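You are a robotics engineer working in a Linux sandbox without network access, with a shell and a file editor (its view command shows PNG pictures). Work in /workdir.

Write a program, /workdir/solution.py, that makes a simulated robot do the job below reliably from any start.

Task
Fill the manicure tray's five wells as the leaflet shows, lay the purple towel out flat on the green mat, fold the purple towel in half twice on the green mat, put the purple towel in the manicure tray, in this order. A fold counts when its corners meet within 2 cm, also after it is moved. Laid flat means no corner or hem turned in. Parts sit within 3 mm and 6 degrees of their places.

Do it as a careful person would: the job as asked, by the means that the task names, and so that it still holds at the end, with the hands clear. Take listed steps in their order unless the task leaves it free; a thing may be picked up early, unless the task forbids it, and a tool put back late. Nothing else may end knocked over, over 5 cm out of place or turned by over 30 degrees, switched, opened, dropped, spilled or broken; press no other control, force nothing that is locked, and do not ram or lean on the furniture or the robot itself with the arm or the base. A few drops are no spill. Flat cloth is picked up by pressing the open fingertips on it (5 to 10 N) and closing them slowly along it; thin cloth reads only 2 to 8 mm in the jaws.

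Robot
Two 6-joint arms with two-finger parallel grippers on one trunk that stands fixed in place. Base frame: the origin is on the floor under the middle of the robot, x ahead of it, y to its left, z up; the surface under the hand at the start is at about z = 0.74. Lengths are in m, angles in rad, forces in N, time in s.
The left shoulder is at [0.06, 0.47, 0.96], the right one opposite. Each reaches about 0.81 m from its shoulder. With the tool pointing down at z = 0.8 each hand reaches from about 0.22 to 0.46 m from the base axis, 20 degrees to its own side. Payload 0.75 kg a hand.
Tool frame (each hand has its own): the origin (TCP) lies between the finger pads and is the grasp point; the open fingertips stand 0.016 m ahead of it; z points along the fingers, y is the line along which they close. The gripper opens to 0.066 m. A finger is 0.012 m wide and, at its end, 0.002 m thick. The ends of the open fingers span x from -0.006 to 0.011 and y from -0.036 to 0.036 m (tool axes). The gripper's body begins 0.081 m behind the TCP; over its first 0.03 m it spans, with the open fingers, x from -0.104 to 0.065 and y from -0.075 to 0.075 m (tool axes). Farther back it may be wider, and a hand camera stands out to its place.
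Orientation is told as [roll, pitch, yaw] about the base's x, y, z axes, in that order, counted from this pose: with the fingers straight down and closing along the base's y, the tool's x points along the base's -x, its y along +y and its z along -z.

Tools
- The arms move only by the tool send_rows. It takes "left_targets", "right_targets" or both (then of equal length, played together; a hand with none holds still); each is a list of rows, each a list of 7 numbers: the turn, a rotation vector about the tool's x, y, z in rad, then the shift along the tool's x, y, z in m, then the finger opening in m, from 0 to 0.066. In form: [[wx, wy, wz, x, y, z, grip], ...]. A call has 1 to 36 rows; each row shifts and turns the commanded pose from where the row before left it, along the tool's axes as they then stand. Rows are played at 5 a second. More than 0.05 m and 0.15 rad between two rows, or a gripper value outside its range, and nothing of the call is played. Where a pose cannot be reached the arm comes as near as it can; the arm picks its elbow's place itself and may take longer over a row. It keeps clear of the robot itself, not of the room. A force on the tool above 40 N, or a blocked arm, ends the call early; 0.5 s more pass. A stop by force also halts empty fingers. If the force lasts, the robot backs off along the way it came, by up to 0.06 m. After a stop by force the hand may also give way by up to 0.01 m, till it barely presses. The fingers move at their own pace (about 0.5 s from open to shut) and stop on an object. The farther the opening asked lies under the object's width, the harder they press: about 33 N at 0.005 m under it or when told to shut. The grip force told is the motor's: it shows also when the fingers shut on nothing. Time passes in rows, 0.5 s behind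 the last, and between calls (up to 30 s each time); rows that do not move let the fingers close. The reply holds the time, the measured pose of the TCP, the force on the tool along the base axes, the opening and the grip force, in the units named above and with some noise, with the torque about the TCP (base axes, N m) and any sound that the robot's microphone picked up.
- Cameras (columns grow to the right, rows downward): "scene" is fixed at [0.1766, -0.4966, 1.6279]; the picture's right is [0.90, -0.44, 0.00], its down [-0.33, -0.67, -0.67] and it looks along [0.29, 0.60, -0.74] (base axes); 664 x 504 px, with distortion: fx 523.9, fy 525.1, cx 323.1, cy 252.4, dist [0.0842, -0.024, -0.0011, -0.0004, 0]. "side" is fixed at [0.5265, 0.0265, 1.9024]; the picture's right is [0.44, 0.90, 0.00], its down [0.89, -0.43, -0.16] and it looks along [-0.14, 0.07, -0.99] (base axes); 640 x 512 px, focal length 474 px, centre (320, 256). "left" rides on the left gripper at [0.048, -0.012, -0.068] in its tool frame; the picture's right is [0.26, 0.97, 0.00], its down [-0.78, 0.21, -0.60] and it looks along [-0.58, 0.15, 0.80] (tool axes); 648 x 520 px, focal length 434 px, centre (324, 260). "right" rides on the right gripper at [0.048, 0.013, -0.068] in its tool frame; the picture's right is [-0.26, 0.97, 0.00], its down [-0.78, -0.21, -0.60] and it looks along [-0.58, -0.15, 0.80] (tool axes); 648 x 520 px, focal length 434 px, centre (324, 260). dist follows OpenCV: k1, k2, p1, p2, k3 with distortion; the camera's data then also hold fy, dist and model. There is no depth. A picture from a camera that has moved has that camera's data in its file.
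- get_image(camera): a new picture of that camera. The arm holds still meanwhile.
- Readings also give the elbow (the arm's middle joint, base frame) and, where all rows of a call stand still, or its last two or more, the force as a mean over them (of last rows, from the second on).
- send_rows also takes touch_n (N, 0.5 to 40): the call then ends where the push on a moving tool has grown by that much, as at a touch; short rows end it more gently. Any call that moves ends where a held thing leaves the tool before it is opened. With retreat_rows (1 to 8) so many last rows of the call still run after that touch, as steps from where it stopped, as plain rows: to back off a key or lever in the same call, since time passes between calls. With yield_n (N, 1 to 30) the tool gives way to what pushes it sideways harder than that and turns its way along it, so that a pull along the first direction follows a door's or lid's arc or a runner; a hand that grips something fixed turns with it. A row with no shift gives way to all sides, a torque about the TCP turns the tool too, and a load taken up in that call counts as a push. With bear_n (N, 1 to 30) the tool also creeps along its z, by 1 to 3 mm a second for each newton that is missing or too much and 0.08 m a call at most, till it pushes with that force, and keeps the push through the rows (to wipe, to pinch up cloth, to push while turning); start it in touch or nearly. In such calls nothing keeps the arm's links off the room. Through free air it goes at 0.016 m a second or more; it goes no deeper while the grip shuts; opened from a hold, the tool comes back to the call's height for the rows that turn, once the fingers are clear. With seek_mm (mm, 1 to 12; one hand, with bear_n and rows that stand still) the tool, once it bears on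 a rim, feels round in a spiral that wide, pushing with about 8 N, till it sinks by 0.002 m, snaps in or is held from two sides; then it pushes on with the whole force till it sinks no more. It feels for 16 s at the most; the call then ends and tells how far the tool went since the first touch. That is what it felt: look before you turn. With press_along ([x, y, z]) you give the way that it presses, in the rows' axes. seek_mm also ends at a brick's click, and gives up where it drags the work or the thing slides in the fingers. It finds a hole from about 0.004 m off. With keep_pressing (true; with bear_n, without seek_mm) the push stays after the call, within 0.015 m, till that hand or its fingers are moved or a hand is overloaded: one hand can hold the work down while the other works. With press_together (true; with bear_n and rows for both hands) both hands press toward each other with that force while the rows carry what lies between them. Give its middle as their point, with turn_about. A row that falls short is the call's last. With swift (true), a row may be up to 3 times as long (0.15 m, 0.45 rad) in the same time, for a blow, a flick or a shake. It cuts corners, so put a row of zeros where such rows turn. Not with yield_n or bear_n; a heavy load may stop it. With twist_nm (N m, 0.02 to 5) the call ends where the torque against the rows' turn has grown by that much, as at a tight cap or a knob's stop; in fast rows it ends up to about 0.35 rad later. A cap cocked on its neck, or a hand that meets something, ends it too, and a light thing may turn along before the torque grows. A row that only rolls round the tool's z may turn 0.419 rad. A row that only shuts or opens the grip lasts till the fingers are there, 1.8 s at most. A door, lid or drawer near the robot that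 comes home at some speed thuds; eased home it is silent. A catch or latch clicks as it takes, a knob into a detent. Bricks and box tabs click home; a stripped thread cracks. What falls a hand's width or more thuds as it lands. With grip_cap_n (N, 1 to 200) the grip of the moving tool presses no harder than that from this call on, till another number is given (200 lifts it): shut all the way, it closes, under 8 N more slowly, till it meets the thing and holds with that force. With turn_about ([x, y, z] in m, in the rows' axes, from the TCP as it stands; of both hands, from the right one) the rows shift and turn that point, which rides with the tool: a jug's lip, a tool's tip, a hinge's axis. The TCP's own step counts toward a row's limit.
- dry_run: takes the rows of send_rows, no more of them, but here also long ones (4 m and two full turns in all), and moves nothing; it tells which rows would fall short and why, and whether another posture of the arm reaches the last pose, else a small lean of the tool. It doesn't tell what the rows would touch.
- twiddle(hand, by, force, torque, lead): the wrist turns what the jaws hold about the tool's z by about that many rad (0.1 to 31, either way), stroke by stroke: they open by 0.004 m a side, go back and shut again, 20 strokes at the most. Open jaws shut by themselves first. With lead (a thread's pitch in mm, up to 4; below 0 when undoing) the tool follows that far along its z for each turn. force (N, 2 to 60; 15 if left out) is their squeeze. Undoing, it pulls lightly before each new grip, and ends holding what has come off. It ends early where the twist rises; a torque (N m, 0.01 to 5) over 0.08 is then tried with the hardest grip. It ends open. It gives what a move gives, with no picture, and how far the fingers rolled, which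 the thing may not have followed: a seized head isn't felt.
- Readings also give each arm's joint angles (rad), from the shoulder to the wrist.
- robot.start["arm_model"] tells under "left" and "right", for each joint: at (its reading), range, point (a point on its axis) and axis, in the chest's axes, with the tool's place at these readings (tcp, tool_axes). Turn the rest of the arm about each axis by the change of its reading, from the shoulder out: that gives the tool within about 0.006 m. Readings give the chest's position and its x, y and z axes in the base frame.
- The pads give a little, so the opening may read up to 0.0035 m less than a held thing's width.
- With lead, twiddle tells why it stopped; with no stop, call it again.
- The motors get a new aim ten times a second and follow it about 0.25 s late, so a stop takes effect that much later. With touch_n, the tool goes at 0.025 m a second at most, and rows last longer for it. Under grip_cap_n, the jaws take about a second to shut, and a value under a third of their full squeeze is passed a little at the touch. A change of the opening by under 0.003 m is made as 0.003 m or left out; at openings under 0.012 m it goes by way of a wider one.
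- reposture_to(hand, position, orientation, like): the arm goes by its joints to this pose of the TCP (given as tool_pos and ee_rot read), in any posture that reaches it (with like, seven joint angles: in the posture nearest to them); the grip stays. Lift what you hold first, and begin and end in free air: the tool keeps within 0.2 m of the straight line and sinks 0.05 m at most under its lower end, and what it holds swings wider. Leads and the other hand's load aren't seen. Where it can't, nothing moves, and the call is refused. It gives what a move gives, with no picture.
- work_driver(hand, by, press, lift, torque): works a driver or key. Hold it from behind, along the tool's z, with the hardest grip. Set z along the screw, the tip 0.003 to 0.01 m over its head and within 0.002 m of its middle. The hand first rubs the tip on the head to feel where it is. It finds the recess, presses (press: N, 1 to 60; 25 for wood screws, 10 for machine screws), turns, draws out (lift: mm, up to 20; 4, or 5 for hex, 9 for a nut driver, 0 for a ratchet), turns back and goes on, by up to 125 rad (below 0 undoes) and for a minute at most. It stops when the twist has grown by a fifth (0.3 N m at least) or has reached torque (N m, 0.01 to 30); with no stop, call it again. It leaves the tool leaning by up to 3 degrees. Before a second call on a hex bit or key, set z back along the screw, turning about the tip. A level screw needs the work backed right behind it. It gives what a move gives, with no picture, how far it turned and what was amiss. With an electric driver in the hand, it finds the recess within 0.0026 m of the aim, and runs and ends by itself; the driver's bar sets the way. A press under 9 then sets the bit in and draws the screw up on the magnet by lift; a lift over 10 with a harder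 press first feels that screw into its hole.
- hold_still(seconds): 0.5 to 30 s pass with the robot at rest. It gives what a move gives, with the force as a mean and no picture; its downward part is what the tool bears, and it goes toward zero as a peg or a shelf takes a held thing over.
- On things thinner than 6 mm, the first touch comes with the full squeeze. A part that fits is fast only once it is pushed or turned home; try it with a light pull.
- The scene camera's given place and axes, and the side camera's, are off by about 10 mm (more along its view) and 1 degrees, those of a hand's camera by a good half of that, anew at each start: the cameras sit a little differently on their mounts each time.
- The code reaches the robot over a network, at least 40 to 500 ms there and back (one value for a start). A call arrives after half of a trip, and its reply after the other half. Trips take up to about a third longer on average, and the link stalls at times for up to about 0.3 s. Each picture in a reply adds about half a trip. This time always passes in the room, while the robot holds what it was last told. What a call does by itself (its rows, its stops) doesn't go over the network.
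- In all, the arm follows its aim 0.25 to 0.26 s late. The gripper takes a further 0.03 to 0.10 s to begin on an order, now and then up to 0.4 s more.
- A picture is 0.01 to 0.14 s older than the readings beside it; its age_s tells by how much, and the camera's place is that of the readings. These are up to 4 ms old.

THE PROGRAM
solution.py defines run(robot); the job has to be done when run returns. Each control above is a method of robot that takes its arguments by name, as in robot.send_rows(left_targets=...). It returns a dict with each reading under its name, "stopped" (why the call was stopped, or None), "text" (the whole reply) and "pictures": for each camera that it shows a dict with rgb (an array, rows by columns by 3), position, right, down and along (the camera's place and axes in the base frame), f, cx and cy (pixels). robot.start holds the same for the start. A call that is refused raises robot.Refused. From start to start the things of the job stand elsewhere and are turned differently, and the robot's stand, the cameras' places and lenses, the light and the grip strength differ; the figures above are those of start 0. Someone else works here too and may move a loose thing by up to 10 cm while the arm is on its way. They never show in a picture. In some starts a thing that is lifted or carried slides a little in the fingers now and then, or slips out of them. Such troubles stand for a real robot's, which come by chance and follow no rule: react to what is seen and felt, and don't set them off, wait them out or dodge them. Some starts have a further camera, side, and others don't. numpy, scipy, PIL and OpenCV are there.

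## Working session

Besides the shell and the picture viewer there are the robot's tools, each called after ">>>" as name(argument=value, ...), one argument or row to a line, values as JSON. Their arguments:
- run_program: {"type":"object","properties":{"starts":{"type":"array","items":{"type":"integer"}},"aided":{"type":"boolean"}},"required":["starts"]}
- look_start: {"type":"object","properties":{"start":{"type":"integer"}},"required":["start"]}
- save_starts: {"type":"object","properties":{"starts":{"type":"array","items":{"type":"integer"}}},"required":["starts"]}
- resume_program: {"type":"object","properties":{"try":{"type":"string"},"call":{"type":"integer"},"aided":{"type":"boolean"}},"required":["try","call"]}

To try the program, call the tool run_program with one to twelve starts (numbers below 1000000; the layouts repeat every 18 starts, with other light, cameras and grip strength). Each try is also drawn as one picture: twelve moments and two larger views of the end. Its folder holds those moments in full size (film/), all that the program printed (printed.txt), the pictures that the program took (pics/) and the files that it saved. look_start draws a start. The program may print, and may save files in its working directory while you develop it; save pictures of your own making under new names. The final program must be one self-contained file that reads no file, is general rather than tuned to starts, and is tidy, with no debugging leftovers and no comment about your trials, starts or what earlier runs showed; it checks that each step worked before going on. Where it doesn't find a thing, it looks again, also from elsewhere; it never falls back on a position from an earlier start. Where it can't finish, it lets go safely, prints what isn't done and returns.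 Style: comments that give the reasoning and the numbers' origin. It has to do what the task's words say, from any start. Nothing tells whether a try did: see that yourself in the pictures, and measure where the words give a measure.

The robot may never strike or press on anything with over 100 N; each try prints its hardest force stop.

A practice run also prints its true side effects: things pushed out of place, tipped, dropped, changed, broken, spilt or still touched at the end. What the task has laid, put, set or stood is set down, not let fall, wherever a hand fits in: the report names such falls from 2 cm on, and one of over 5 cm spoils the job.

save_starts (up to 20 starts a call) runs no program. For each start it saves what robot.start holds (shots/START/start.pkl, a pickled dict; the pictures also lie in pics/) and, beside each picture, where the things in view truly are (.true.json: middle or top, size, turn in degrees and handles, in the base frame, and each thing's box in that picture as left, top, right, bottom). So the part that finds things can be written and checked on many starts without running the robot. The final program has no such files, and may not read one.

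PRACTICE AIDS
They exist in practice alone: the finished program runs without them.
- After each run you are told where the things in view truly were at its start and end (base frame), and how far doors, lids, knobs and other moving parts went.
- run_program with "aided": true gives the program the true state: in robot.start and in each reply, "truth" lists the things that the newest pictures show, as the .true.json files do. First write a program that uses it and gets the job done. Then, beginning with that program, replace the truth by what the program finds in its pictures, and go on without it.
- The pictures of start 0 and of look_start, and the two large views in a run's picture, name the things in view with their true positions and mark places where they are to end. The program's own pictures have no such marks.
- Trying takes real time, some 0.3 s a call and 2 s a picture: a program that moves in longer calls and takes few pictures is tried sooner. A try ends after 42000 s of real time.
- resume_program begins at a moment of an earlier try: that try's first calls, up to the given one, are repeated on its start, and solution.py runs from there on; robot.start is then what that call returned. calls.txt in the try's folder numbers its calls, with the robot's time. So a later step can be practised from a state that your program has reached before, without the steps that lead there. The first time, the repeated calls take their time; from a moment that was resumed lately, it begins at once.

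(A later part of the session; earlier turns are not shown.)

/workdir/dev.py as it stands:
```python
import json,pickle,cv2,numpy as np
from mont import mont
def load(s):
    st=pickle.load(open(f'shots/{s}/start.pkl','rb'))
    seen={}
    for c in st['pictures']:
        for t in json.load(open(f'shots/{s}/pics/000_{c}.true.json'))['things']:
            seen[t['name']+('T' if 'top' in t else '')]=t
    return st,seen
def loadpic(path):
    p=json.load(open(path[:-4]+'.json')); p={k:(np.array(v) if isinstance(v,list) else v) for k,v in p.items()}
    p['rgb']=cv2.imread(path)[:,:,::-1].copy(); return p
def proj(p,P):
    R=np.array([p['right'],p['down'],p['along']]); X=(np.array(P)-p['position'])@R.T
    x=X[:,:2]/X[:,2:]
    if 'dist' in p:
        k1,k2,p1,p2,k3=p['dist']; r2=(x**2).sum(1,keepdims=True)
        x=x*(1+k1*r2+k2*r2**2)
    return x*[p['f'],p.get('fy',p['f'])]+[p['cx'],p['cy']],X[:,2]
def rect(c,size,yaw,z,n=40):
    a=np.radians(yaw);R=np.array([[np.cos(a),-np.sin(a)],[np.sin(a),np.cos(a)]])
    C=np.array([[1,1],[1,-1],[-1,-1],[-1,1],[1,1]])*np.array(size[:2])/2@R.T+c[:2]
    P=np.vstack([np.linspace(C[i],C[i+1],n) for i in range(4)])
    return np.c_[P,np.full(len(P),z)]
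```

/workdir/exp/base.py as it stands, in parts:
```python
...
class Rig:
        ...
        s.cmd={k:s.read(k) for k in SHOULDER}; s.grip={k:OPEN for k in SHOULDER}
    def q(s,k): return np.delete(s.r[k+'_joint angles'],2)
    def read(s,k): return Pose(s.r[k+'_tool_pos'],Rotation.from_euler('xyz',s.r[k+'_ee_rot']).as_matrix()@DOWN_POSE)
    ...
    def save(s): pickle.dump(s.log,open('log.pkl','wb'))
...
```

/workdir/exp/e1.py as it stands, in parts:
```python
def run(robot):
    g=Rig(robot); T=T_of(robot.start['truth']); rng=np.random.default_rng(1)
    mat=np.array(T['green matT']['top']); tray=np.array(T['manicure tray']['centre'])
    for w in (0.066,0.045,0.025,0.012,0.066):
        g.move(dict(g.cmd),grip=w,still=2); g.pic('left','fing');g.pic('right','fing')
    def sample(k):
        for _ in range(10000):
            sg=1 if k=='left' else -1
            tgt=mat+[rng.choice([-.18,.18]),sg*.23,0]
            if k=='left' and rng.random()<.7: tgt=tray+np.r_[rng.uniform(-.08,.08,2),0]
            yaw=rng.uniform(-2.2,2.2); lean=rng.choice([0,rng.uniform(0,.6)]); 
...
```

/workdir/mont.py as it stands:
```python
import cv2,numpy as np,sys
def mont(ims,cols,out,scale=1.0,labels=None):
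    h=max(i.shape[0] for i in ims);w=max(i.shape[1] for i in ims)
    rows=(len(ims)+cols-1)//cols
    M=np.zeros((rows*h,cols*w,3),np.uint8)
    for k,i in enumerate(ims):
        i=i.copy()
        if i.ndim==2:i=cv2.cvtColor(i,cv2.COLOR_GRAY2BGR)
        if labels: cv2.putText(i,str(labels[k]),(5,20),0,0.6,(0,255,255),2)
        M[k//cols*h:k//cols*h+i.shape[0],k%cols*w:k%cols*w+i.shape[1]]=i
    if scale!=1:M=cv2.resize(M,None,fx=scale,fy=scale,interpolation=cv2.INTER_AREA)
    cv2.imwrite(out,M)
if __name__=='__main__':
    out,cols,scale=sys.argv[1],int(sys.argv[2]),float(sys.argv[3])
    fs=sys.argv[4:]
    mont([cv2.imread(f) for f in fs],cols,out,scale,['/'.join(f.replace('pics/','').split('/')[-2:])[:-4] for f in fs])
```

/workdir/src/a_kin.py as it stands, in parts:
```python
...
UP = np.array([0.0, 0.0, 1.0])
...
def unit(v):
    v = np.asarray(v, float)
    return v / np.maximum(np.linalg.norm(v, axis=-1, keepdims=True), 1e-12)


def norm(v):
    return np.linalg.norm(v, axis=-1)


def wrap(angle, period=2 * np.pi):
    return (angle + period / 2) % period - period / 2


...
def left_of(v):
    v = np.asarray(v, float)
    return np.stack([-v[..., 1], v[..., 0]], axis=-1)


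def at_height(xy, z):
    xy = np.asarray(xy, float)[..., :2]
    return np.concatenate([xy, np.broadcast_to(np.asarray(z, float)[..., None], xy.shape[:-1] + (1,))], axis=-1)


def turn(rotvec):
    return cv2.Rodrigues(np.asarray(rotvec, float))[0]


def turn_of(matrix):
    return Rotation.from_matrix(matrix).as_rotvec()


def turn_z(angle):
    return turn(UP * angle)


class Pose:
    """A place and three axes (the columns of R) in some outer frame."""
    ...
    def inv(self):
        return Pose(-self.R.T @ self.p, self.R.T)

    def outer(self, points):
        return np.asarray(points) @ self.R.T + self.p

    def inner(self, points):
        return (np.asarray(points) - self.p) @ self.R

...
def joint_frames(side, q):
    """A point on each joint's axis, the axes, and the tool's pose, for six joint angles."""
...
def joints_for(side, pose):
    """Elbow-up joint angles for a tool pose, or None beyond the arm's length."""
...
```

View /workdir/v/a.png

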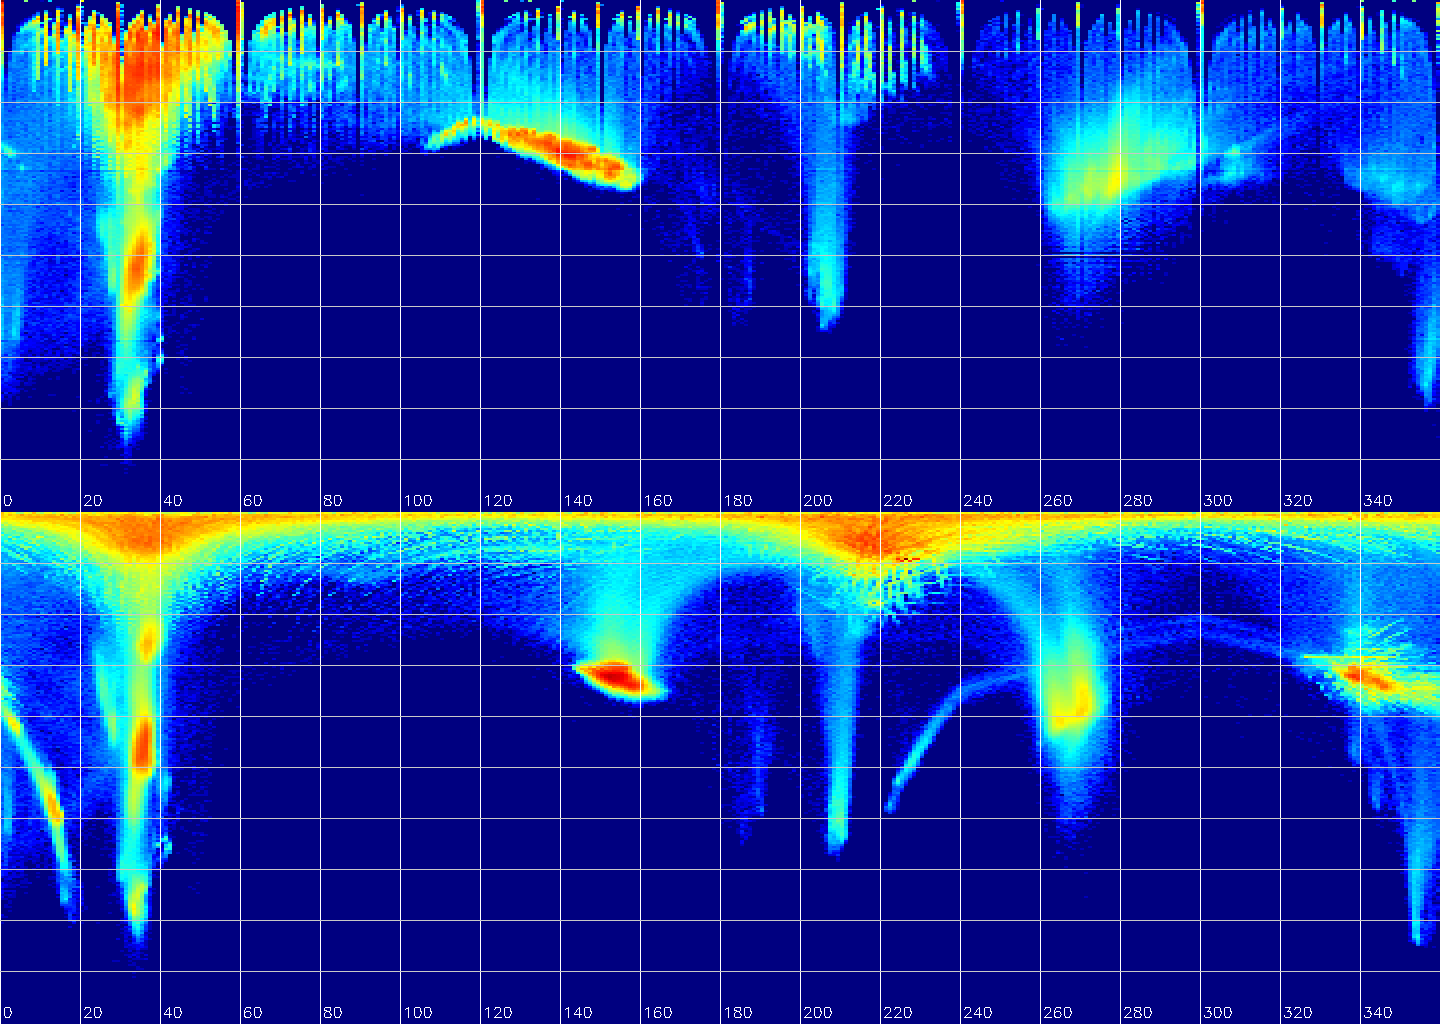

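```bash
cd /workdir; cat > src/b_view.py <<'E'


# ======================================================================================
# Pictures
# ======================================================================================

# Hue (middle, half width; degrees) and saturation range of each paint after white balance,
# measured in pictures of the things.
PAINTS = {
    "green": (152, 32, 0.19, 0.60),
    "purple": (268, 24, 0.18, 0.80),
    "wood": (35, 14, 0.27, 0.90),
    "orange": (34, 12, 0.66, 1.00),
    "blue": (209, 14, 0.36, 1.00),
    "red": (355, 11, 0.52, 1.00),
    "pink": (338, 16, 0.19, 0.52),
}


def sample(image, pixels):
    """Bilinear values of an image at [..., (column, row)]."""
    pixels = np.asarray(pixels, float)
    where = [pixels[..., 1].ravel(), pixels[..., 0].ravel()]
    planes = [image] if image.ndim == 2 else np.moveaxis(image, 2, 0)
    values = [ndimage.map_coordinates(plane, where, output=float, order=1, mode="nearest") for plane in planes]
    return np.stack(values, -1).reshape(pixels.shape[:-1] + image.shape[2:])


def disc(radius):
    return cv2.getStructuringElement(cv2.MORPH_ELLIPSE, (2 * radius + 1, 2 * radius + 1))


def grown(mask, radius):
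    return cv2.dilate(mask.astype(np.uint8), disc(radius)) > 0


def shrunk(mask, radius):
    return cv2.erode(mask.astype(np.uint8), disc(radius)) > 0


def blobs(mask, least=1):
    """The connected patches of a mask, largest first."""
    _, labels, stats, _ = cv2.connectedComponentsWithStats(mask.astype(np.uint8))
    areas = stats[1:, cv2.CC_STAT_AREA]
    return [labels == i + 1 for i in np.argsort(-areas)[:16] if areas[i] >= least]


def outlines(mask, smooth=2.0):
    """Each outer contour of a mask as smoothed points with their outward normals."""
    found = []
    for contour in cv2.findContours(mask.astype(np.uint8), cv2.RETR_EXTERNAL, cv2.CHAIN_APPROX_NONE)[0]:
        if len(contour) >= 12:
            points = ndimage.gaussian_filter1d(contour[:, 0].astype(float), smooth, axis=0, mode="wrap")
            found.append((points, left_of(unit(np.roll(points, -1, 0) - np.roll(points, 1, 0)))))
    return found


def white_gains(rgb, guess):
    """Channel gains that make the grey table and walls neutral; `guess` if too little of them shows."""
    pixels = rgb[::4, ::4].reshape(-1, 3).astype(np.float32) + 0.5
    shares = pixels / pixels.mean(1, keepdims=True)
    # A lamp tints along the red-blue axis only, which rules out the mat and the towel.
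    usable = (pixels.min(1) > 70) & (pixels.max(1) < 250) & (np.abs(shares[:, 1] - 1) < 0.06)
    gains = np.array([0.95, 0.99, 1.07], np.float32)
    for spread in (0.22, 0.12):
        grey = usable & (np.ptp(shares * gains, axis=1) < spread)
        if grey.mean() < 0.06:
            return gains if guess is None else guess
        gains = 1 / np.median(shares[grey], axis=0)
    return gains


class View:
    """One picture, its colours, and the best known pose of the camera that took it."""

    def __init__(self, camera, picture, gains=None):
        self.camera = camera
        axes = np.array([picture["right"], picture["down"], picture["along"]], float).T
        self.told = Pose(picture["position"], Rotation.from_matrix(axes).as_matrix())
        self.pose = self.told
        self.f = float(picture["f"])
        self.focal = np.array([self.f, picture.get("fy", self.f)])
        self.centre = np.array([picture["cx"], picture["cy"]]) - 0.5   # indices count pixel middles
        self.dist = np.array(picture.get("dist", np.zeros(5)), float)
        raw = np.asarray(picture["rgb"], np.uint8)
        self.shape = raw.shape[:2]
        self.gains = white_gains(raw, gains)
        self.rgb = cv2.GaussianBlur(raw.astype(np.float32), (0, 0), 0.7) * (self.gains / 255).astype(np.float32)
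        self.hue, self.sat, self.value = cv2.split(cv2.cvtColor(self.rgb, cv2.COLOR_RGB2HSV))
        self.hidden = np.zeros(self.shape, bool)   # where the robot itself is in the way
        self.joints = None                         # of the arm that carries the camera
        self.width = None                          # of that hand's jaws

    def paint(self, name):
        middle, spread, low, high = PAINTS[name]
        # The hue of nearly black pixels is noise, hence the bound on the chroma.
        return ((np.abs(wrap(self.hue - middle, 360)) < spread) & (self.sat > low) & (self.sat <= high)
                & (self.sat * self.value > 0.045))

    def _bend(self, xy):
        k1, k2, p1, p2, k3 = self.dist
        x, y = xy[..., 0], xy[..., 1]
        r2 = np.minimum(x * x + y * y, 2.0)
        gain = 1 + r2 * (k1 + r2 * (k2 + r2 * k3))
        return np.stack([x * gain + 2 * p1 * x * y + p2 * (r2 + 2 * x * x),
                         y * gain + p1 * (r2 + 2 * y * y) + 2 * p2 * x * y], axis=-1)

    def project(self, points, pose=None):
        local = (pose or self.pose).inner(points)
        flat = np.clip(local[..., :2] / np.maximum(local[..., 2:], 1e-3), -20, 20)
        return self._bend(flat) * self.focal + self.centre

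    def rays(self, pixels):
        """Unit rays through pixels, in the camera's own axes."""
        bent = (np.asarray(pixels, float) - self.centre) / self.focal
        flat = bent
        for _ in range(6 if self.dist.any() else 0):
            flat = flat + bent - self._bend(flat)
        return unit(at_height(flat, 1.0))

    def on_level(self, pixels, z):
        rays = self.rays(pixels) @ self.pose.R.T
        return self.pose.p + rays * (z - self.pose.p[2]) / np.minimum(rays[..., 2:], -1e-3)

    def shows(self, pixels, border=3):
        """Which pixels lie inside the picture and clear of the robot."""
        pixels = np.asarray(pixels, float)
        inside = np.all((pixels >= border) & (pixels <= np.array(self.shape[::-1]) - 1 - border), axis=-1)
        return inside & (sample(self.hidden.view(np.uint8), pixels) == 0)

    def edge_points(self, mask, beyond, most=160):
        """Sub-pixel points of a mask's outline, where the mask `beyond` lies just outside it."""
        found = outlines(mask)
        if not found:
            return np.zeros((0, 2))
        points, normals = (np.vstack(part) for part in zip(*found))
        keep = self.shows(points - 3 * normals) & self.shows(points + 4 * normals)
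        for reach in (4, 6):
            keep &= sample(beyond.view(np.uint8), points + reach * normals) > 0.5
        every = int(keep.sum()) // most + 1
        points, normals = points[keep][::every], normals[keep][::every]
        # The edge lies where the tint is half way from inside to outside. Brightness is left
        # out, since contact shadows darken the ground right beside an edge.
        steps = np.arange(-3.0, 4.01, 0.5)
        colours = sample(self.rgb, points[:, None] + steps[:, None] * normals[:, None])
        tints = colours / (colours.sum(-1, keepdims=True) + 0.02)
        across = (tints[:, 0] - tints[:, -1])[:, None]
        inside = np.clip(((tints - tints[:, -1:]) * across).sum(-1) / ((across ** 2).sum(-1) + 1e-9), 0, 1)
        return points + normals * (steps[0] - 0.25 + 0.5 * inside.sum(1))[:, None]


def box_gap(rays, eye, low, high):
    """Angle by which each ray from `eye` passes outside the outline of a box (all in its axes)."""
    bounds = np.array([low, high]) - eye
    seen = np.array([bounds[0] > 0, bounds[1] < 0])
    planes = []
    for a, b in ((0, 1), (1, 2), (2, 0)):
        for i in (0, 1):
            for j in (0, 1):
                if seen[i, a] != seen[j, b]:   # an outline edge joins a seen and an unseen face
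                    plane = np.zeros(3)
                    plane[a], plane[b] = bounds[j, b], -bounds[i, a]
                    planes.append(plane if plane @ (bounds[0] + bounds[1]) < 0 else -plane)
    if not planes:
        return np.full(len(rays), -1.0)
    return (rays @ unit(planes).T).max(axis=1)
E
cat > exp/cal1.py <<'E'
import sys; sys.path.insert(0,'.')
from dev import *
exec(open('src/a_kin.py').read()+open('src/b_view.py').read()+open('exp/base.py').read())
MAT=np.array([.364,.464]);TRAY=np.array([.276,.256])
def feats(v,T):
    gray=(v.sat<.2)&(v.value>.25)
    g=v.paint('green'); w=v.paint('wood')
    gm=np.zeros(v.shape,bool)
    for b in blobs(g,300): gm|=b
    wm=np.zeros(v.shape,bool); t=T['manicure tray']
    for b in blobs(w,300):
        P=v.on_level(np.argwhere(b)[::20,::-1],.755)
        if np.median(norm(P-t['centre']))<.16: wm|=b
    return v.edge_points(gm,gray), v.edge_points(wm,gray|g)
if __name__=='__main__':
  D={}
  for s in [1,2,4,6]:
    L=pickle.load(open(f'runs/003_start{s}/log.pkl','rb')); st,T=load(s); ims=[]
    for e in L:
        if e['tag']!='cal':continue
        v=View(e['cam'],e['pic']); a,b=feats(v,T); k=e['cam']
        D.setdefault((s,k),[]).append(dict(m=v.rays(a),t=v.rays(b),q=np.delete(e['r'][k+'_joint angles'],2),told=(v.told.p,v.told.R),cmd=e['cmd'][k],r=e['r']))
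        im=e['pic']['rgb'][:,:,::-1].copy()
        for q in a: cv2.circle(im,tuple(q.round().astype(int).tolist()),2,(0,0,255),-1)
        for q in b: cv2.circle(im,tuple(q.round().astype(int).tolist()),2,(255,0,0),-1)
        ims.append(im)
    if s==2: mont(ims[:12],4,'v/a.png',0.7)
  pickle.dump(D,open('exp/cal1.pkl','wb'))
E
time python3 exp/cal1.py
```

```text
real	0m6.047s
user	0m6.027s
sys	0m0.427s
```

View /workdir/v/a.png

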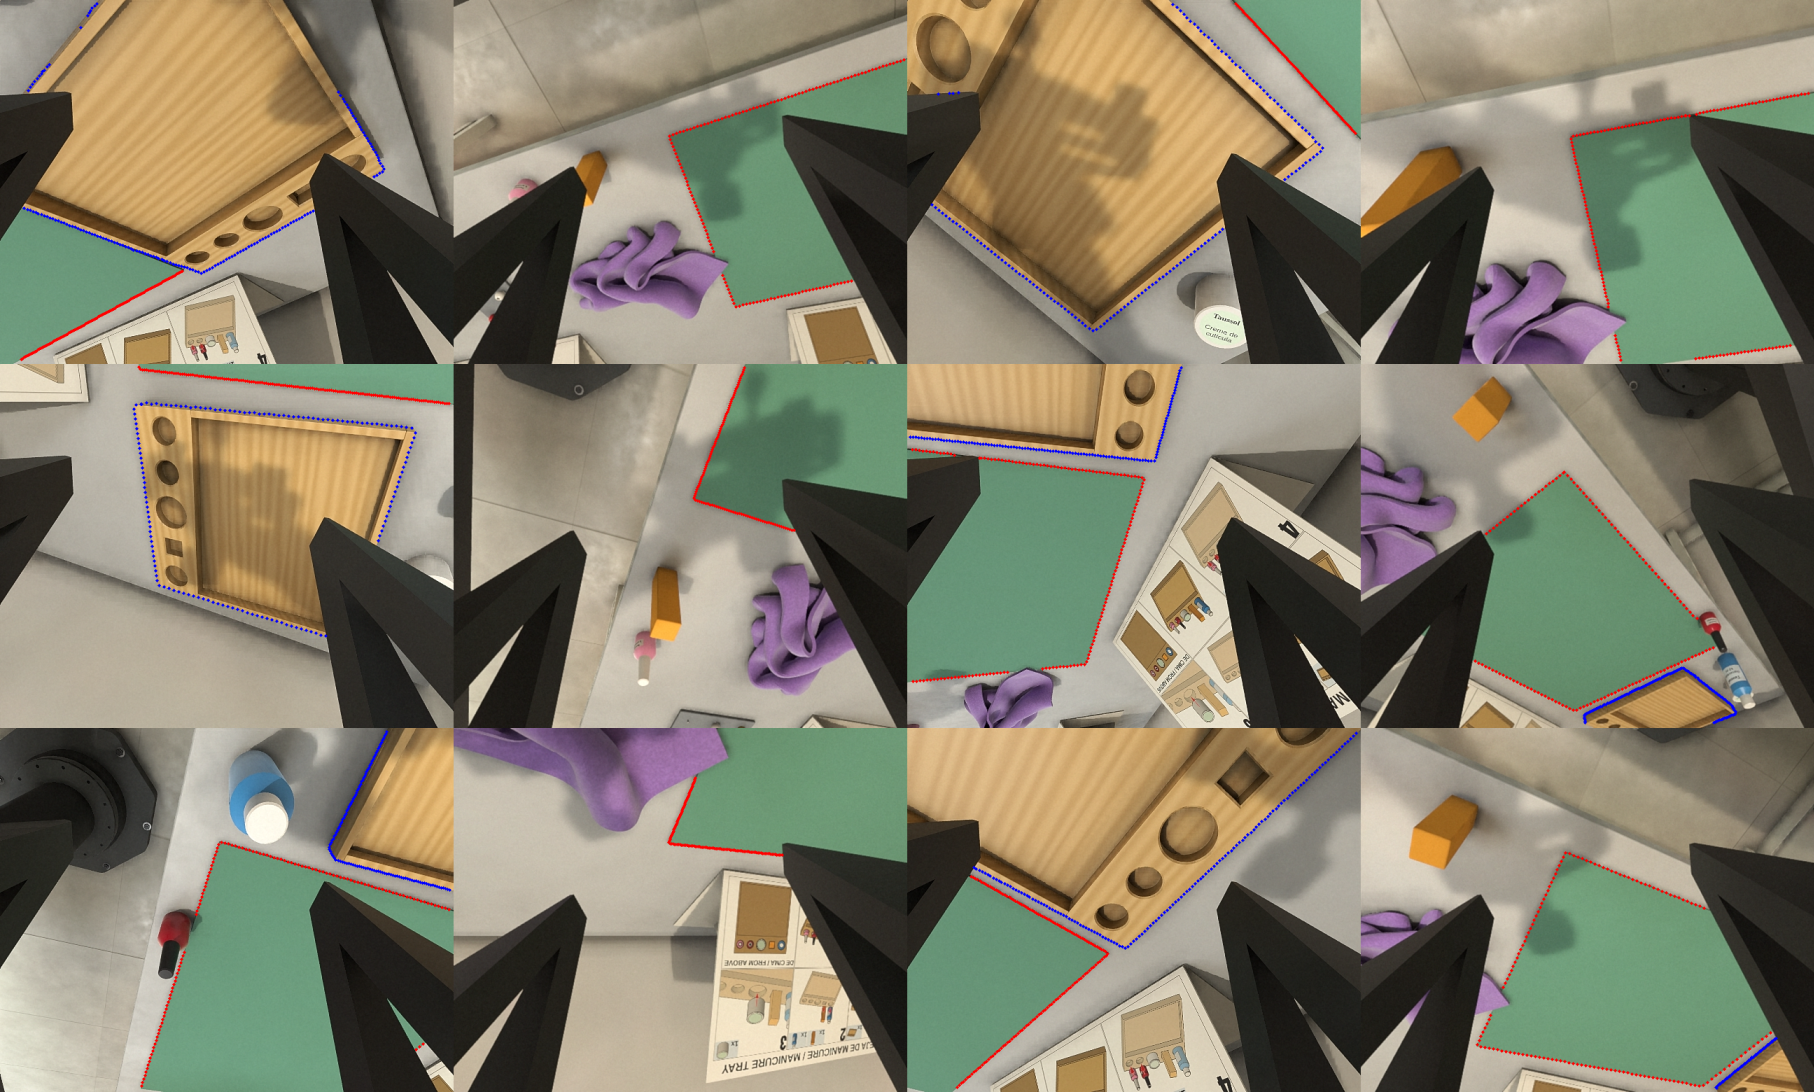

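```bash
cd /workdir; cat > exp/cal2.py <<'E'
import sys; sys.path.insert(0,'.')
from dev import *
exec(open('src/a_kin.py').read()+open('src/b_view.py').read())
np.set_printoptions(precision=2,suppress=True,linewidth=200)
MAT=np.array([.364,.464]);TRAY=np.array([.276,.256])
D=pickle.load(open('exp/cal1.pkl','rb'))
def grav(k,q):
    P,A,t=joint_frames(k,q)
    ms=[(1,.8,(P[1]+P[2])/2),(2,.7,(P[2]+P[3])/2),(4,.3,t.outer([0,0,-.16])),(5,.5,t.outer([-.015,0,-.1]))]
    return np.array([sum(m*9.81*A[j]@np.cross(c-P[j],-UP) for i,m,c in ms if i>=j) for j in range(6)])
def basis(k,d,terms):
    P,A,t=joint_frames(k,d['q']); c=d['told'][0]
    J=np.c_[A,np.cross(A,c-P)]; B=[];N=[]
    g=grav(k,d['q']); qc=joints_for(k,Pose(*d['cmd'])); lag=qc-d['q']
    def add(n,rows): B.extend(rows);N.extend([n]*len(rows))
    add('mountR',np.c_[t.R.T,np.zeros((3,3))]); add('mountP',np.c_[np.zeros((3,3)),t.R.T])
    if 'off' in terms: add('off',J[:5])
    if 'sag' in terms: add('sag',(J*g[:,None])[1:])
    if 'gs' in terms: add('gs',(J*np.tanh(g/.03)[:,None])[3:])
    if 'lag' in terms: add('lag',(J*np.tanh(lag/.003)[:,None]))
    if 'scale' in terms: add('scale',(J*d['q'][:,None]))
    if 'shift' in terms: add('shift',np.c_[np.zeros((3,3)),np.eye(3)])
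    if 'base' in terms: add('base',np.c_[np.eye(3),np.cross(np.eye(3),c-P[0])][:2])
    if 'wrot' in terms: add('wrot',np.c_[np.eye(3),np.cross(np.eye(3),c-t.p)])
    return np.array(B),np.array(N)
def gaps(d,x,T,ex):
    C=Pose(d['told'][0]+x[3:],turn(x[:3])@d['told'][1]); o=[]
    m=Pose(at_height(T['green matT']['top'],.74),np.eye(3)); t=Pose(at_height(T['manicure tray']['centre'][:2]+ex[:2],.74),turn_z(np.radians(T['manicure tray']['yaw'])+ex[2]))
    for rays,F,s,h in((d['m'],m,MAT+ex[3:5],.003),(d['t'],t,TRAY+ex[5:7],.022)):
        L=F.inv()@C
        o.append(434*box_gap(rays@L.R.T,L.p,np.r_[-s/2,0],np.r_[s/2,h]))
    return np.concatenate(o)
def fit(s,k,terms,verbose=True):
    st,T=load(s); ds=D[s,k]; Bs=[basis(k,d,terms)[0] for d in ds]; N=basis(k,ds[0],terms)[1]; n=len(N)
    x=np.zeros(n+7); pr=np.r_[np.full(n,1/.02),1/.0001,1/.0001,1/.002,[1/.002]*4]
    for sc in [40,20,10,5,3,2,2,1,1,1]:
        H=np.diag(pr**2);b=-pr**2*x;allr=[]
        for d,B in zip(ds,Bs):
            w=x[:n]@B; r=gaps(d,w,T,x[n:]); allr.append(r)
            J=np.array([(gaps(d,w+e*1e-5,T,x[n:])-r)/1e-5 for e in np.eye(6)]).T@B.T
            J=np.c_[J,np.array([(gaps(d,w,T,x[n:]+e*1e-5)-r)/1e-5 for e in np.eye(7)]).T]
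            W=1/(1+(r/sc)**2); H+=J.T@(J*W[:,None]); b-=J.T@(W*r)
        x+=np.linalg.solve(H,b)
    a=np.abs(np.concatenate(allr))
    print(s,k,terms,'med %.2f p90 %.2f'%(np.median(a),np.percentile(a,90)))
    if verbose:
        print('   ',*[f'{u} {x[:n][N==u]*1000}' for u in dict.fromkeys(N)],'ex',x[n:]*1000)
    return x,Bs,allr
if __name__=='__main__':
  for s,k in [(2,'left'),(2,'right'),(4,'left')]:
    for terms in ['off','off sag','off sag shift','off sag gs','off sag lag','off sag scale','wrot shift','off sag gs lag scale shift base wrot']:
        fit(s,k,terms,terms in('off sag shift','off sag gs lag scale shift base wrot'))
E
time python3 exp/cal2.py
```

```text
2 left off med 0.23 p90 0.68
2 left off sag med 0.21 p90 0.65
2 left off sag shift med 0.20 p90 0.65
    mountR [ 0.33  7.19 41.22] mountP [-5.07 11.32 13.2 ] off [ 3.57  2.77 -1.42 -9.16  0.76] sag [-0.25  0.23 -3.23 -0.75  6.43] shift [ 0.27  0.57 -0.1 ] ex [-0.07 -0.23  7.95  4.73  5.08 -0.64 -0.55]
2 left off sag gs med 0.21 p90 0.65
2 left off sag lag med 0.21 p90 0.64
2 left off sag scale med 0.21 p90 0.61
2 left wrot shift med 0.31 p90 0.86
2 left off sag gs lag scale shift base wrot med 0.20 p90 0.55
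    mountR [-0.03  7.16 39.84] mountP [-4.7  11.18 11.57] off [  0.96  -3.67 -12.96  -5.34   5.69] sag [ -0.77   1.91   5.69 -13.49   2.36] gs [-1.08  0.34 -1.22] lag [ 0.14 -0.01  0.01  1.74 -0.03  0.37] scale [ 2.63  8.47  3.88  6.77 -0.68  0.96] shift [ 1.16 -0.65 -2.61] base [0.24 2.45] wrot [ 3.88  2.31 -3.71] ex [ 0.09 -0.1   8.13  5.61  4.19  0.55  0.53]
2 right off med 0.23 p90 0.55
2 right off sag med 0.20 p90 0.54
2 right off sag shift med 0.15 p90 0.38
    mountR [ -3.64  11.25 -23.04] mountP [ 3.58  0.46 -3.07] off [-23.08  -2.95   4.43  80.72  -5.38] sag [  0.21  -0.77 -18.94  -6.41  31.78] shift [ 1.52 -4.24 -2.54] ex [ 0.18  0.04  3.42  3.41  3.73 -3.35 -4.25]
2 right off sag gs med 0.20 p90 0.53
2 right off sag lag med 0.20 p90 0.51
2 right off sag scale med 0.20 p90 0.47
2 right wrot shift med 1.30 p90 5.31
2 right off sag gs lag scale shift base wrot med 0.10 p90 0.26
    mountR [ -4.5   10.79 -23.82] mountP [ 3.29  0.25 -2.07] off [-25.33   0.24  13.57  80.52  -2.03] sag [ 1.24 -2.1  -9.52 -6.77  1.47] gs [-0.15  1.17 -0.63] lag [0.21 0.05 0.08 0.19 0.14 0.12] scale [ 3.3  -7.01 -3.04 -3.32 -1.94  1.31] shift [ 1.35 -3.29 -3.92] base [ 3.99 -9.2 ] wrot [ 1.84  0.09 -1.47] ex [ 0.09 -0.    4.68  3.38  2.49 -2.83 -3.86]
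4 left off med 0.39 p90 1.20
4 left off sag med 0.31 p90 0.92
4 left off sag shift med 0.22 p90 0.67
    mountR [  2.57   0.75 -69.91] mountP [ 2.6  -1.96 -5.03] off [  9.61  -3.97   1.86 -35.24  26.62] sag [  0.2   -0.27  -3.53 -11.63   7.69] shift [ 6.25 -0.95 -4.37] ex [-0.04  0.01 -7.67  4.21  5.87 -0.88 -0.75]
4 left off sag gs med 0.29 p90 0.95
4 left off sag lag med 0.32 p90 0.92
4 left off sag scale med 0.23 p90 0.72
4 left wrot shift med 1.23 p90 3.06
4 left off sag gs lag scale shift base wrot med 0.16 p90 0.48
    mountR [  2.36  -1.24 -67.54] mountP [ 3.2  -2.05 -2.28] off [  8.61  -9.2   11.78 -32.83  23.83] sag [ -0.41  -0.87  14.26  -4.5  -11.78] gs [-0.77  0.85 -1.94] lag [-0.05  0.2   0.23 -0.17 -0.31  0.27] scale [ 6.04  5.43 -0.22  8.95 -0.32  1.21] shift [ 7.44 -2.5  -1.29] base [2.55 1.18] wrot [ 3.49 -0.16  2.84] ex [ 0.28 -0.1  -5.89  5.13  4.08  0.28  0.5 ]
real	0m15.440s
user	0m15.510s
sys	0m0.088s
```

```bash
cd /workdir; cat > exp/fing.py <<'E'
import sys; sys.path.insert(0,'.');sys.path.insert(0,'exp')
from cal2 import *
out={}
for s in [1,2,4,6]:
    L=pickle.load(open(f'runs/003_start{s}/log.pkl','rb'))
    for k in ['left','right']:
        x,_,_=fit(s,k,'off sag shift')
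        es=[e for e in L if e['cam']==k and e['tag']=='cal']
        Ms=[joint_frames(k,d['q'])[2].inv()@Pose(*d['told']) for d in D[s,k]]
        p=np.mean([m.p for m in Ms],0); r=np.mean([turn_of(m.R) for m in Ms],0)
        print('   nominal',(p*1000),r*1000,'std',np.std([m.p for m in Ms],0)*1000,np.std([turn_of(m.R) for m in Ms],0)*1000)
        out[s,k]=dict(p=p+x[3:6],R=turn(x[:3])@turn(r),mean=np.mean([e['pic']['rgb'] for e in es],0),f=[(e['r'][k+'_width'],e['pic']['rgb']) for e in L if e['cam']==k and e['tag']=='fing'])
pickle.dump(out,open('exp/fing.pkl','wb'))
ims=[]
for key in [(2,'left'),(6,'left'),(6,'right')]:
    o=out[key]
    for im in [o['mean'],o['f'][2][1]]: ims.append((255*(im[:,:,::-1]/255.)**.55).astype(np.uint8))
mont(ims[::2]+ims[1::2],3,'v/a.png')
E
python3 exp/fing.py
```

```text
1 left off sag shift med 0.19 p90 0.52
    mountR [ -0.23   5.26 -65.11] mountP [-3.24 -3.66  1.18] off [  3.96   2.26  -1.74 -14.1   26.61] sag [-0.    0.25 -3.26 -3.9  17.6 ] shift [ 5.53 -0.84 -0.16] ex [-0.05  0.07 -2.54  4.51  4.4  -0.25 -0.78]
   nominal [ 48.1  -13.52 -68.75] [-545.09 -419.18 1263.46] std [0.24 0.24 0.26] [1.9  1.9  1.15]
1 right off sag shift med 0.16 p90 0.42
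    mountR [-5.01  3.82 74.63] mountP [ 0.05  6.82 -6.97] off [ 0.41  5.09 -0.95 -8.66 39.08] sag [-0.18 -2.02 -2.39 -9.11  5.04] shift [ 5.55  0.1  -2.68] ex [ 0.05  0.05  1.69  5.31  6.66 -5.48 -2.16]
   nominal [ 48.11  12.55 -67.42] [-449.88 -583.49 1759.45] std [0.24 0.23 0.25] [1.51 2.16 1.05]
2 left off sag shift med 0.20 p90 0.65
    mountR [ 0.33  7.19 41.22] mountP [-5.07 11.32 13.2 ] off [ 3.57  2.77 -1.42 -9.16  0.76] sag [-0.25  0.23 -3.23 -0.75  6.43] shift [ 0.27  0.57 -0.1 ] ex [-0.07 -0.23  7.95  4.73  5.08 -0.64 -0.55]
   nominal [ 47.98 -13.5  -68.71] [-544.62 -418.98 1261.28] std [0.26 0.26 0.35] [1.2  1.6  0.78]
2 right off sag shift med 0.15 p90 0.38
    mountR [ -3.64  11.25 -23.04] mountP [ 3.58  0.46 -3.07] off [-23.08  -2.95   4.43  80.72  -5.38] sag [  0.21  -0.77 -18.94  -6.41  31.78] shift [ 1.52 -4.24 -2.54] ex [ 0.18  0.04  3.42  3.41  3.73 -3.35 -4.25]
   nominal [ 48.1   12.54 -67.35] [-448.23 -582.37 1758.5 ] std [0.29 0.27 0.28] [1.44 1.59 0.96]
4 left off sag shift med 0.22 p90 0.67
    mountR [  2.57   0.75 -69.91] mountP [ 2.6  -1.96 -5.03] off [  9.61  -3.97   1.86 -35.24  26.62] sag [  0.2   -0.27  -3.53 -11.63   7.69] shift [ 6.25 -0.95 -4.37] ex [-0.04  0.01 -7.67  4.21  5.87 -0.88 -0.75]
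   nominal [ 47.95 -13.39 -68.78] [-544.79 -419.17 1263.37] std [0.19 0.25 0.31] [0.85 0.76 1.85]
4 right off sag shift med 0.15 p90 0.37
    mountR [  8.92   6.4  -42.76] mountP [-2.83 -0.68  4.35] off [  6.71   1.61   0.7  -26.5   31.32] sag [-0.25 -1.27 -4.68 -9.96  5.01] shift [ 4.47  1.56 -3.26] ex [ 0.01  0.03 -0.74  5.68  5.42 -2.11 -5.25]
   nominal [ 48.23  12.66 -67.41] [-448.64 -583.06 1760.2 ] std [0.28 0.23 0.32] [0.88 1.22 0.91]
6 left off sag shift med 0.21 p90 0.59
    mountR [ 7.68 -3.62 39.29] mountP [ 8.82 -0.08 -4.63] off [-3.93  5.85 -5.82 12.55 12.81] sag [-0.38 -0.15 -2.74  1.53 -7.51] shift [0.66 0.35 1.24] ex [ 0.25 -0.09 -7.35  4.89  4.15  0.67  0.85]
   nominal [ 48.05 -13.49 -68.7 ] [-544.39 -418.97 1263.59] std [0.2  0.27 0.3 ] [1.06 0.63 0.93]
6 right off sag shift med 0.15 p90 0.35
    mountR [11.41 -5.79 46.33] mountP [ 3.03  9.65 -9.1 ] off [ -1.56   4.28 -13.91   7.77 -16.93] sag [  0.06   1.2   -4.01 -10.81  -0.75] shift [-5.08  0.27 -3.89] ex [ 0.01 -0.02 -4.38  3.77  2.96 -1.16 -4.76]
   nominal [ 48.11  12.58 -67.45] [-448.95 -582.94 1760.27] std [0.23 0.27 0.34] [1.13 1.07 0.89]
```

View /workdir/v/a.png

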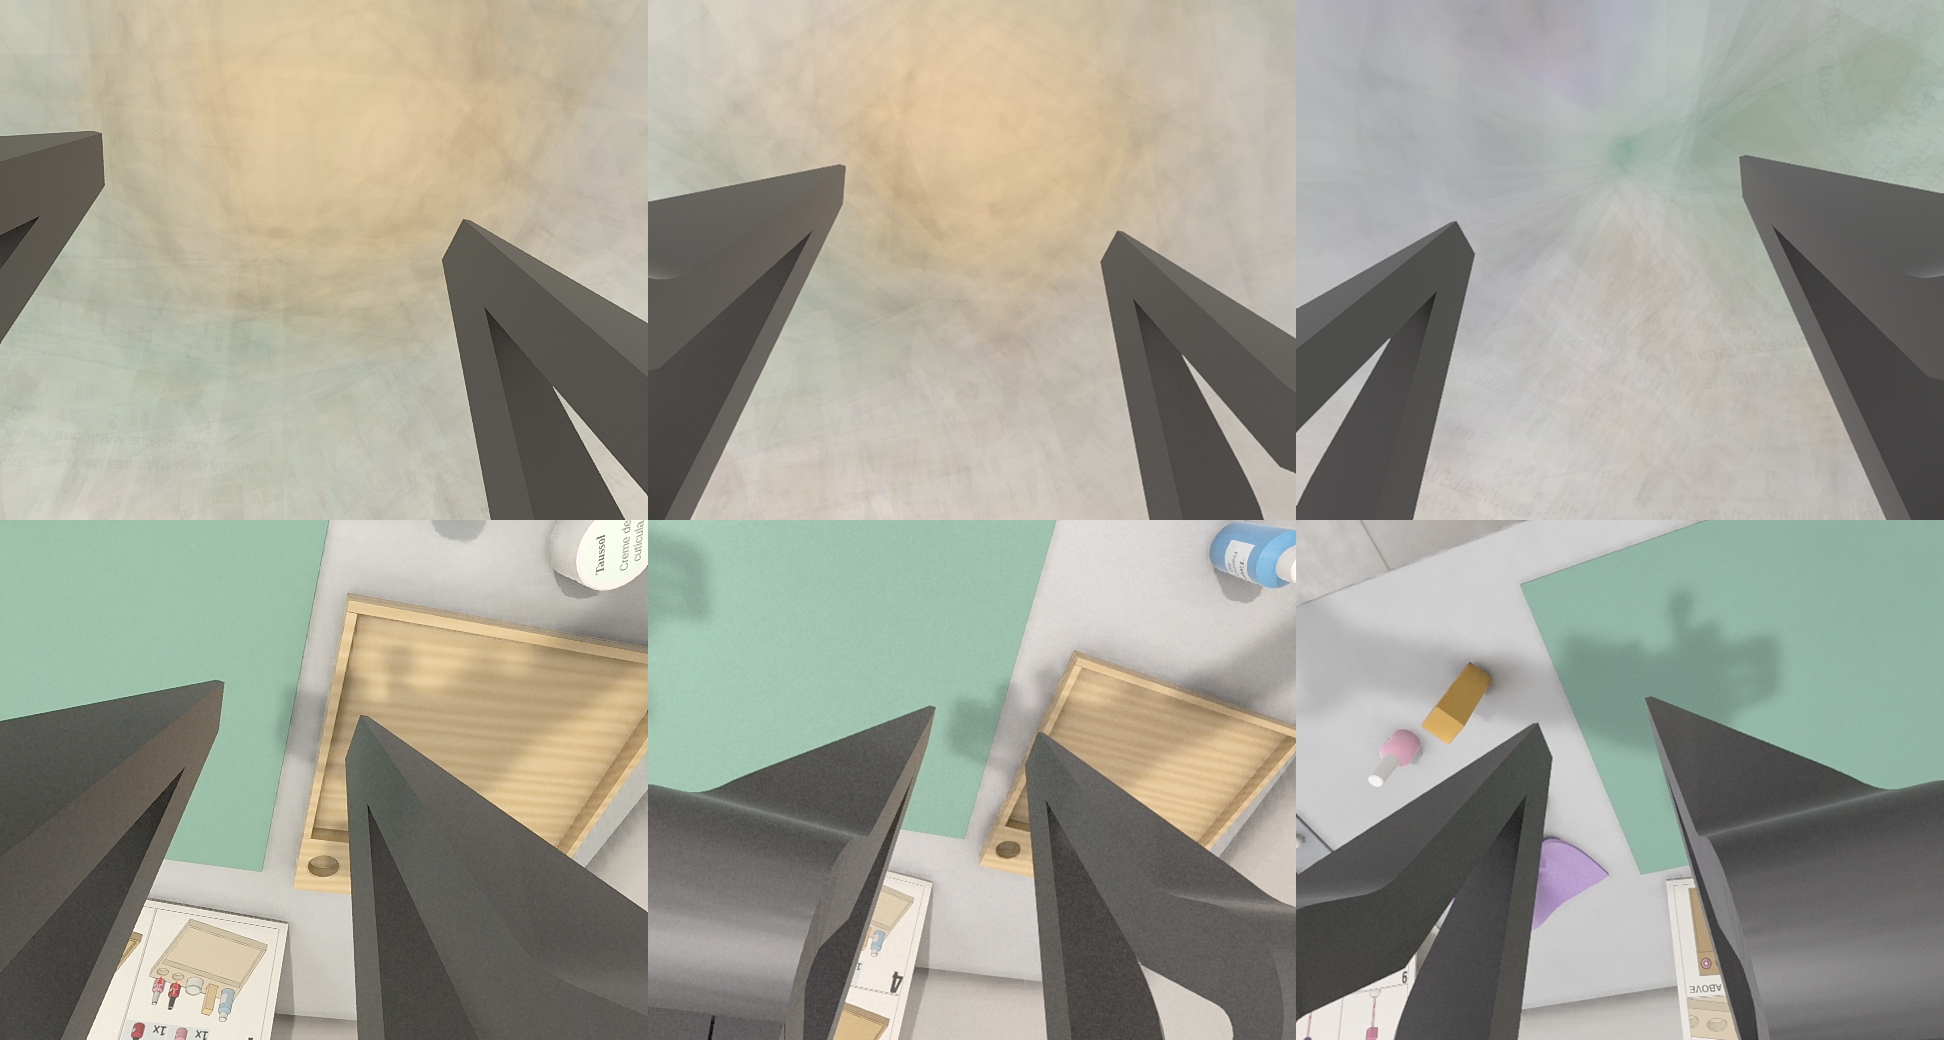

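```bash
cd /workdir; cat >> src/b_view.py <<'E'


def hull_gap(points, corners):
    """Signed distance of plane points from the convex hull of `corners`; negative inside."""
    ring = corners[cv2.convexHull(corners.astype(np.float32), returnPoints=False)[:, 0]]
    normals = -left_of(unit(np.roll(ring, -1, 0) - ring))
    return (points @ normals.T - (ring * normals).sum(1)).max(axis=-1)


def hull_mask(shape, corners):
    mask = np.zeros(shape, np.uint8)
    cv2.fillConvexPoly(mask, cv2.convexHull(np.round(corners * 8).astype(np.int32)), 1, shift=3)
    return mask > 0
E
cat > exp/fing2.py <<'E'
import sys; sys.path.insert(0,'.');sys.path.insert(0,'exp')
from cal2 import *
O=pickle.load(open('exp/fing.pkl','rb'))
def pts(rgb,mean):
    g=cv2.GaussianBlur(rgb.max(2).astype(np.float32),(0,0),.7)
    m=g<(80 if mean else 70); P,N=(np.vstack(a) for a in zip(*[outlines(b)[0] for b in blobs(m,8000)]))
    st=np.arange(-4,4.01,.5); v=sample(g,P[:,None]+st[:,None]*N[:,None])
    ins=np.clip((v[:,-1:]-v)/(v[:,-1:]-v[:,:1]+1e-6),0,1); P=P+N*(-4.25+.5*ins.sum(1))[:,None]
    k=(v[:,-1]-v[:,0]>40)&(P.min(1)>5)&(P[:,0]<642)&(P[:,1]<400)
    return P[k][::2]
data={key:[(0.066,pts(o['mean'],1))]+[(w,pts(im,0)) for w,im in o['f'][1:3]] for key,o in O.items()}
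print([w for w,_ in O[1,'left']['f']])
def verts(s,w,sg):
    x0,x1,t,xa,xb,T,xc,y0,yb=s
    V=np.array([[x0,y0,16],[x1,y0,16],[x0,t,16],[x1,t,16],[xa,yb,-24],[xb,yb,-24],[xa,T,-24],[xc,T,-24]])/1000
    V[:,1]=(V[:,1]+w/2)*sg;return V
def cam(o,c): return Pose(turn_z(c[0])@(o['p']+c[1:4]/1000),turn_z(c[0])@turn([c[4]/1000,c[5]/1000,0])@o['R'])
def res(x):
    r=[]
    for i,(key,o) in enumerate(O.items()):
        c=x[9+6*i:15+6*i]; C=cam(o,c)
        for w,P in data[key]:
            g=[]
            for sg in(-1,1):
                X=C.inner(verts(x[:9],w,sg)); g.append(hull_gap(P,X[:,:2]/X[:,2:]*433.7+[323.5,259.5]))
            r.append(np.min(g,0))
        r.append(c[1:]/[.5,.5,2,2,2])
    return np.concatenate(r)
x=np.r_[-6,6,2,-15,15,14,15,0,0,np.zeros(48)]
nom={'left':[-.5447,-.4191,1.263],'right':[-.4489,-.583,1.7596]}
for i,(key,o) in enumerate(O.items()): x[9+6*i]=-turn_of(o['R']@turn(nom[key[1]]).T)[2]
for sc in(10,3,1):
    S=least_squares(res,x,loss='cauchy',f_scale=sc,x_scale='jac',diff_step=None,max_nfev=30);x=S.x
print(x[:9]);print(x[9:].reshape(8,6));print(np.percentile(abs(S.fun),[50,75,90]))
for i,(key,o) in enumerate(O.items()):
    C=cam(o,x[9+6*i:15+6*i]);print(key,C.p*1000,turn_of(C.R@turn(nom[key[1]]).T)*1000)
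E
time python3 exp/fing2.py
cat > exp/rect.py <<'E'
import sys; sys.path.insert(0,'.');sys.path.insert(0,'exp')
from cal2 import *
ims=[]
for s in (2,6):
    st,T=load(s);x,Bs,_=fit(s,'left','off sag shift scale',False)
    L=[e for e in pickle.load(open(f'runs/003_start{s}/log.pkl','rb')) if e['cam']=='left' and e['tag']=='cal']
    ex=x[-7:];t=Pose(at_height(T['manicure tray']['centre'][:2]+ex[:2],.74),turn_z(np.radians(T['manicure tray']['yaw'])+ex[2]))
    Y,X=np.meshgrid(np.arange(.14,-.14,-.0002),np.arange(.145,.06,-.0002)); G=t.outer(np.stack([X,Y,X*0+.022],-1))
    acc=0;W=0;poses=[]
    for e,d,B in zip(L,D[s,'left'],Bs):
        v=View('left',e['pic']);w=x[:-7]@B;v.pose=Pose(d['told'][0]+w[3:],turn(w[:3])@d['told'][1]);poses.append(((t.inv()@v.pose).p,(t.inv()@v.pose).R))
        u=v.project(G);ok=v.shows(u)&(sample(v.value,u)>.22);wt=ok/norm(G-v.pose.p)**4
        acc=acc+sample(v.rgb,u)*wt[...,None];W=W+wt
    pickle.dump(poses,open(f'exp/poses{s}.pkl','wb'))
    im=np.clip(acc/W[...,None]*300,0,255).astype(np.uint8)[:,:,::-1].copy(); np.save(f'exp/rect{s}.npy',im)
    for y in range(-130,131,10): cv2.line(im,((140-y)*5,0),((140-y)*5,10),(0,0,0));cv2.putText(im,str(y),((140-y)*5-12,22),0,.35,(0,0,0))
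    for xx in range(70,141,10): cv2.line(im,(0,(145-xx)*5),(10,(145-xx)*5),(0,0,0));cv2.putText(im,str(xx),(12,(145-xx)*5+4),0,.35,(0,0,0))
    ims.append(im)
mont(ims,1,'v/a.png')
E
python3 exp/rect.py
```

```text
[0.066, 0.0449, 0.0251, 0.0119, 0.0657]
[-20.28  -9.92   2.17   9.81 -23.79  22.92   9.81  -0.33   3.69]
[[   0.06    0.87   -0.16   16.06  -20.72 -271.03]
 [  -0.07    1.88   -0.31   19.15   20.33 -272.16]
 [  -0.04   -1.42   -0.13   14.15    7.11 -273.47]
 [   0.03    0.63   -0.27   21.38   -5.07 -276.45]
 [   0.07    1.99   -0.32   20.46  -21.93 -273.43]
 [   0.04   -1.14   -0.16   16.96   -7.47 -272.6 ]
 [  -0.04    1.85   -0.06   17.83    5.66 -272.39]
 [  -0.05    1.31   -0.27   22.99   20.08 -273.14]]
[ 0.25  0.66 12.66]
(1, 'left') [ 46.66 -14.64 -51.5 ] [  -4.74 -266.75   -6.15]
(1, 'right') [ 51.22  15.6  -55.23] [  -4.15 -269.87    5.47]
(2, 'left') [ 41.38  -3.84 -41.36] [  -2.39 -266.49    3.  ]
(2, 'right') [ 51.91  14.28 -49.04] [  -1.08 -264.53    5.1 ]
(4, 'left') [ 53.49 -12.04 -53.35] [  -0.64 -273.5    -0.8 ]
(4, 'right') [ 43.76  13.58 -46.1 ] [  12.45 -265.95   -1.03]
(6, 'left') [ 58.17 -15.81 -55.5 ] [   2.75 -275.82    3.76]
(6, 'right') [ 53.56  19.08 -53.56] [  17.13 -279.89   -5.92]
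2 left off sag shift scale med 0.21 p90 0.60
6 left off sag shift scale med 0.20 p90 0.57
real	0m16.962s
user	0m25.768s
sys	0m0.212s
```

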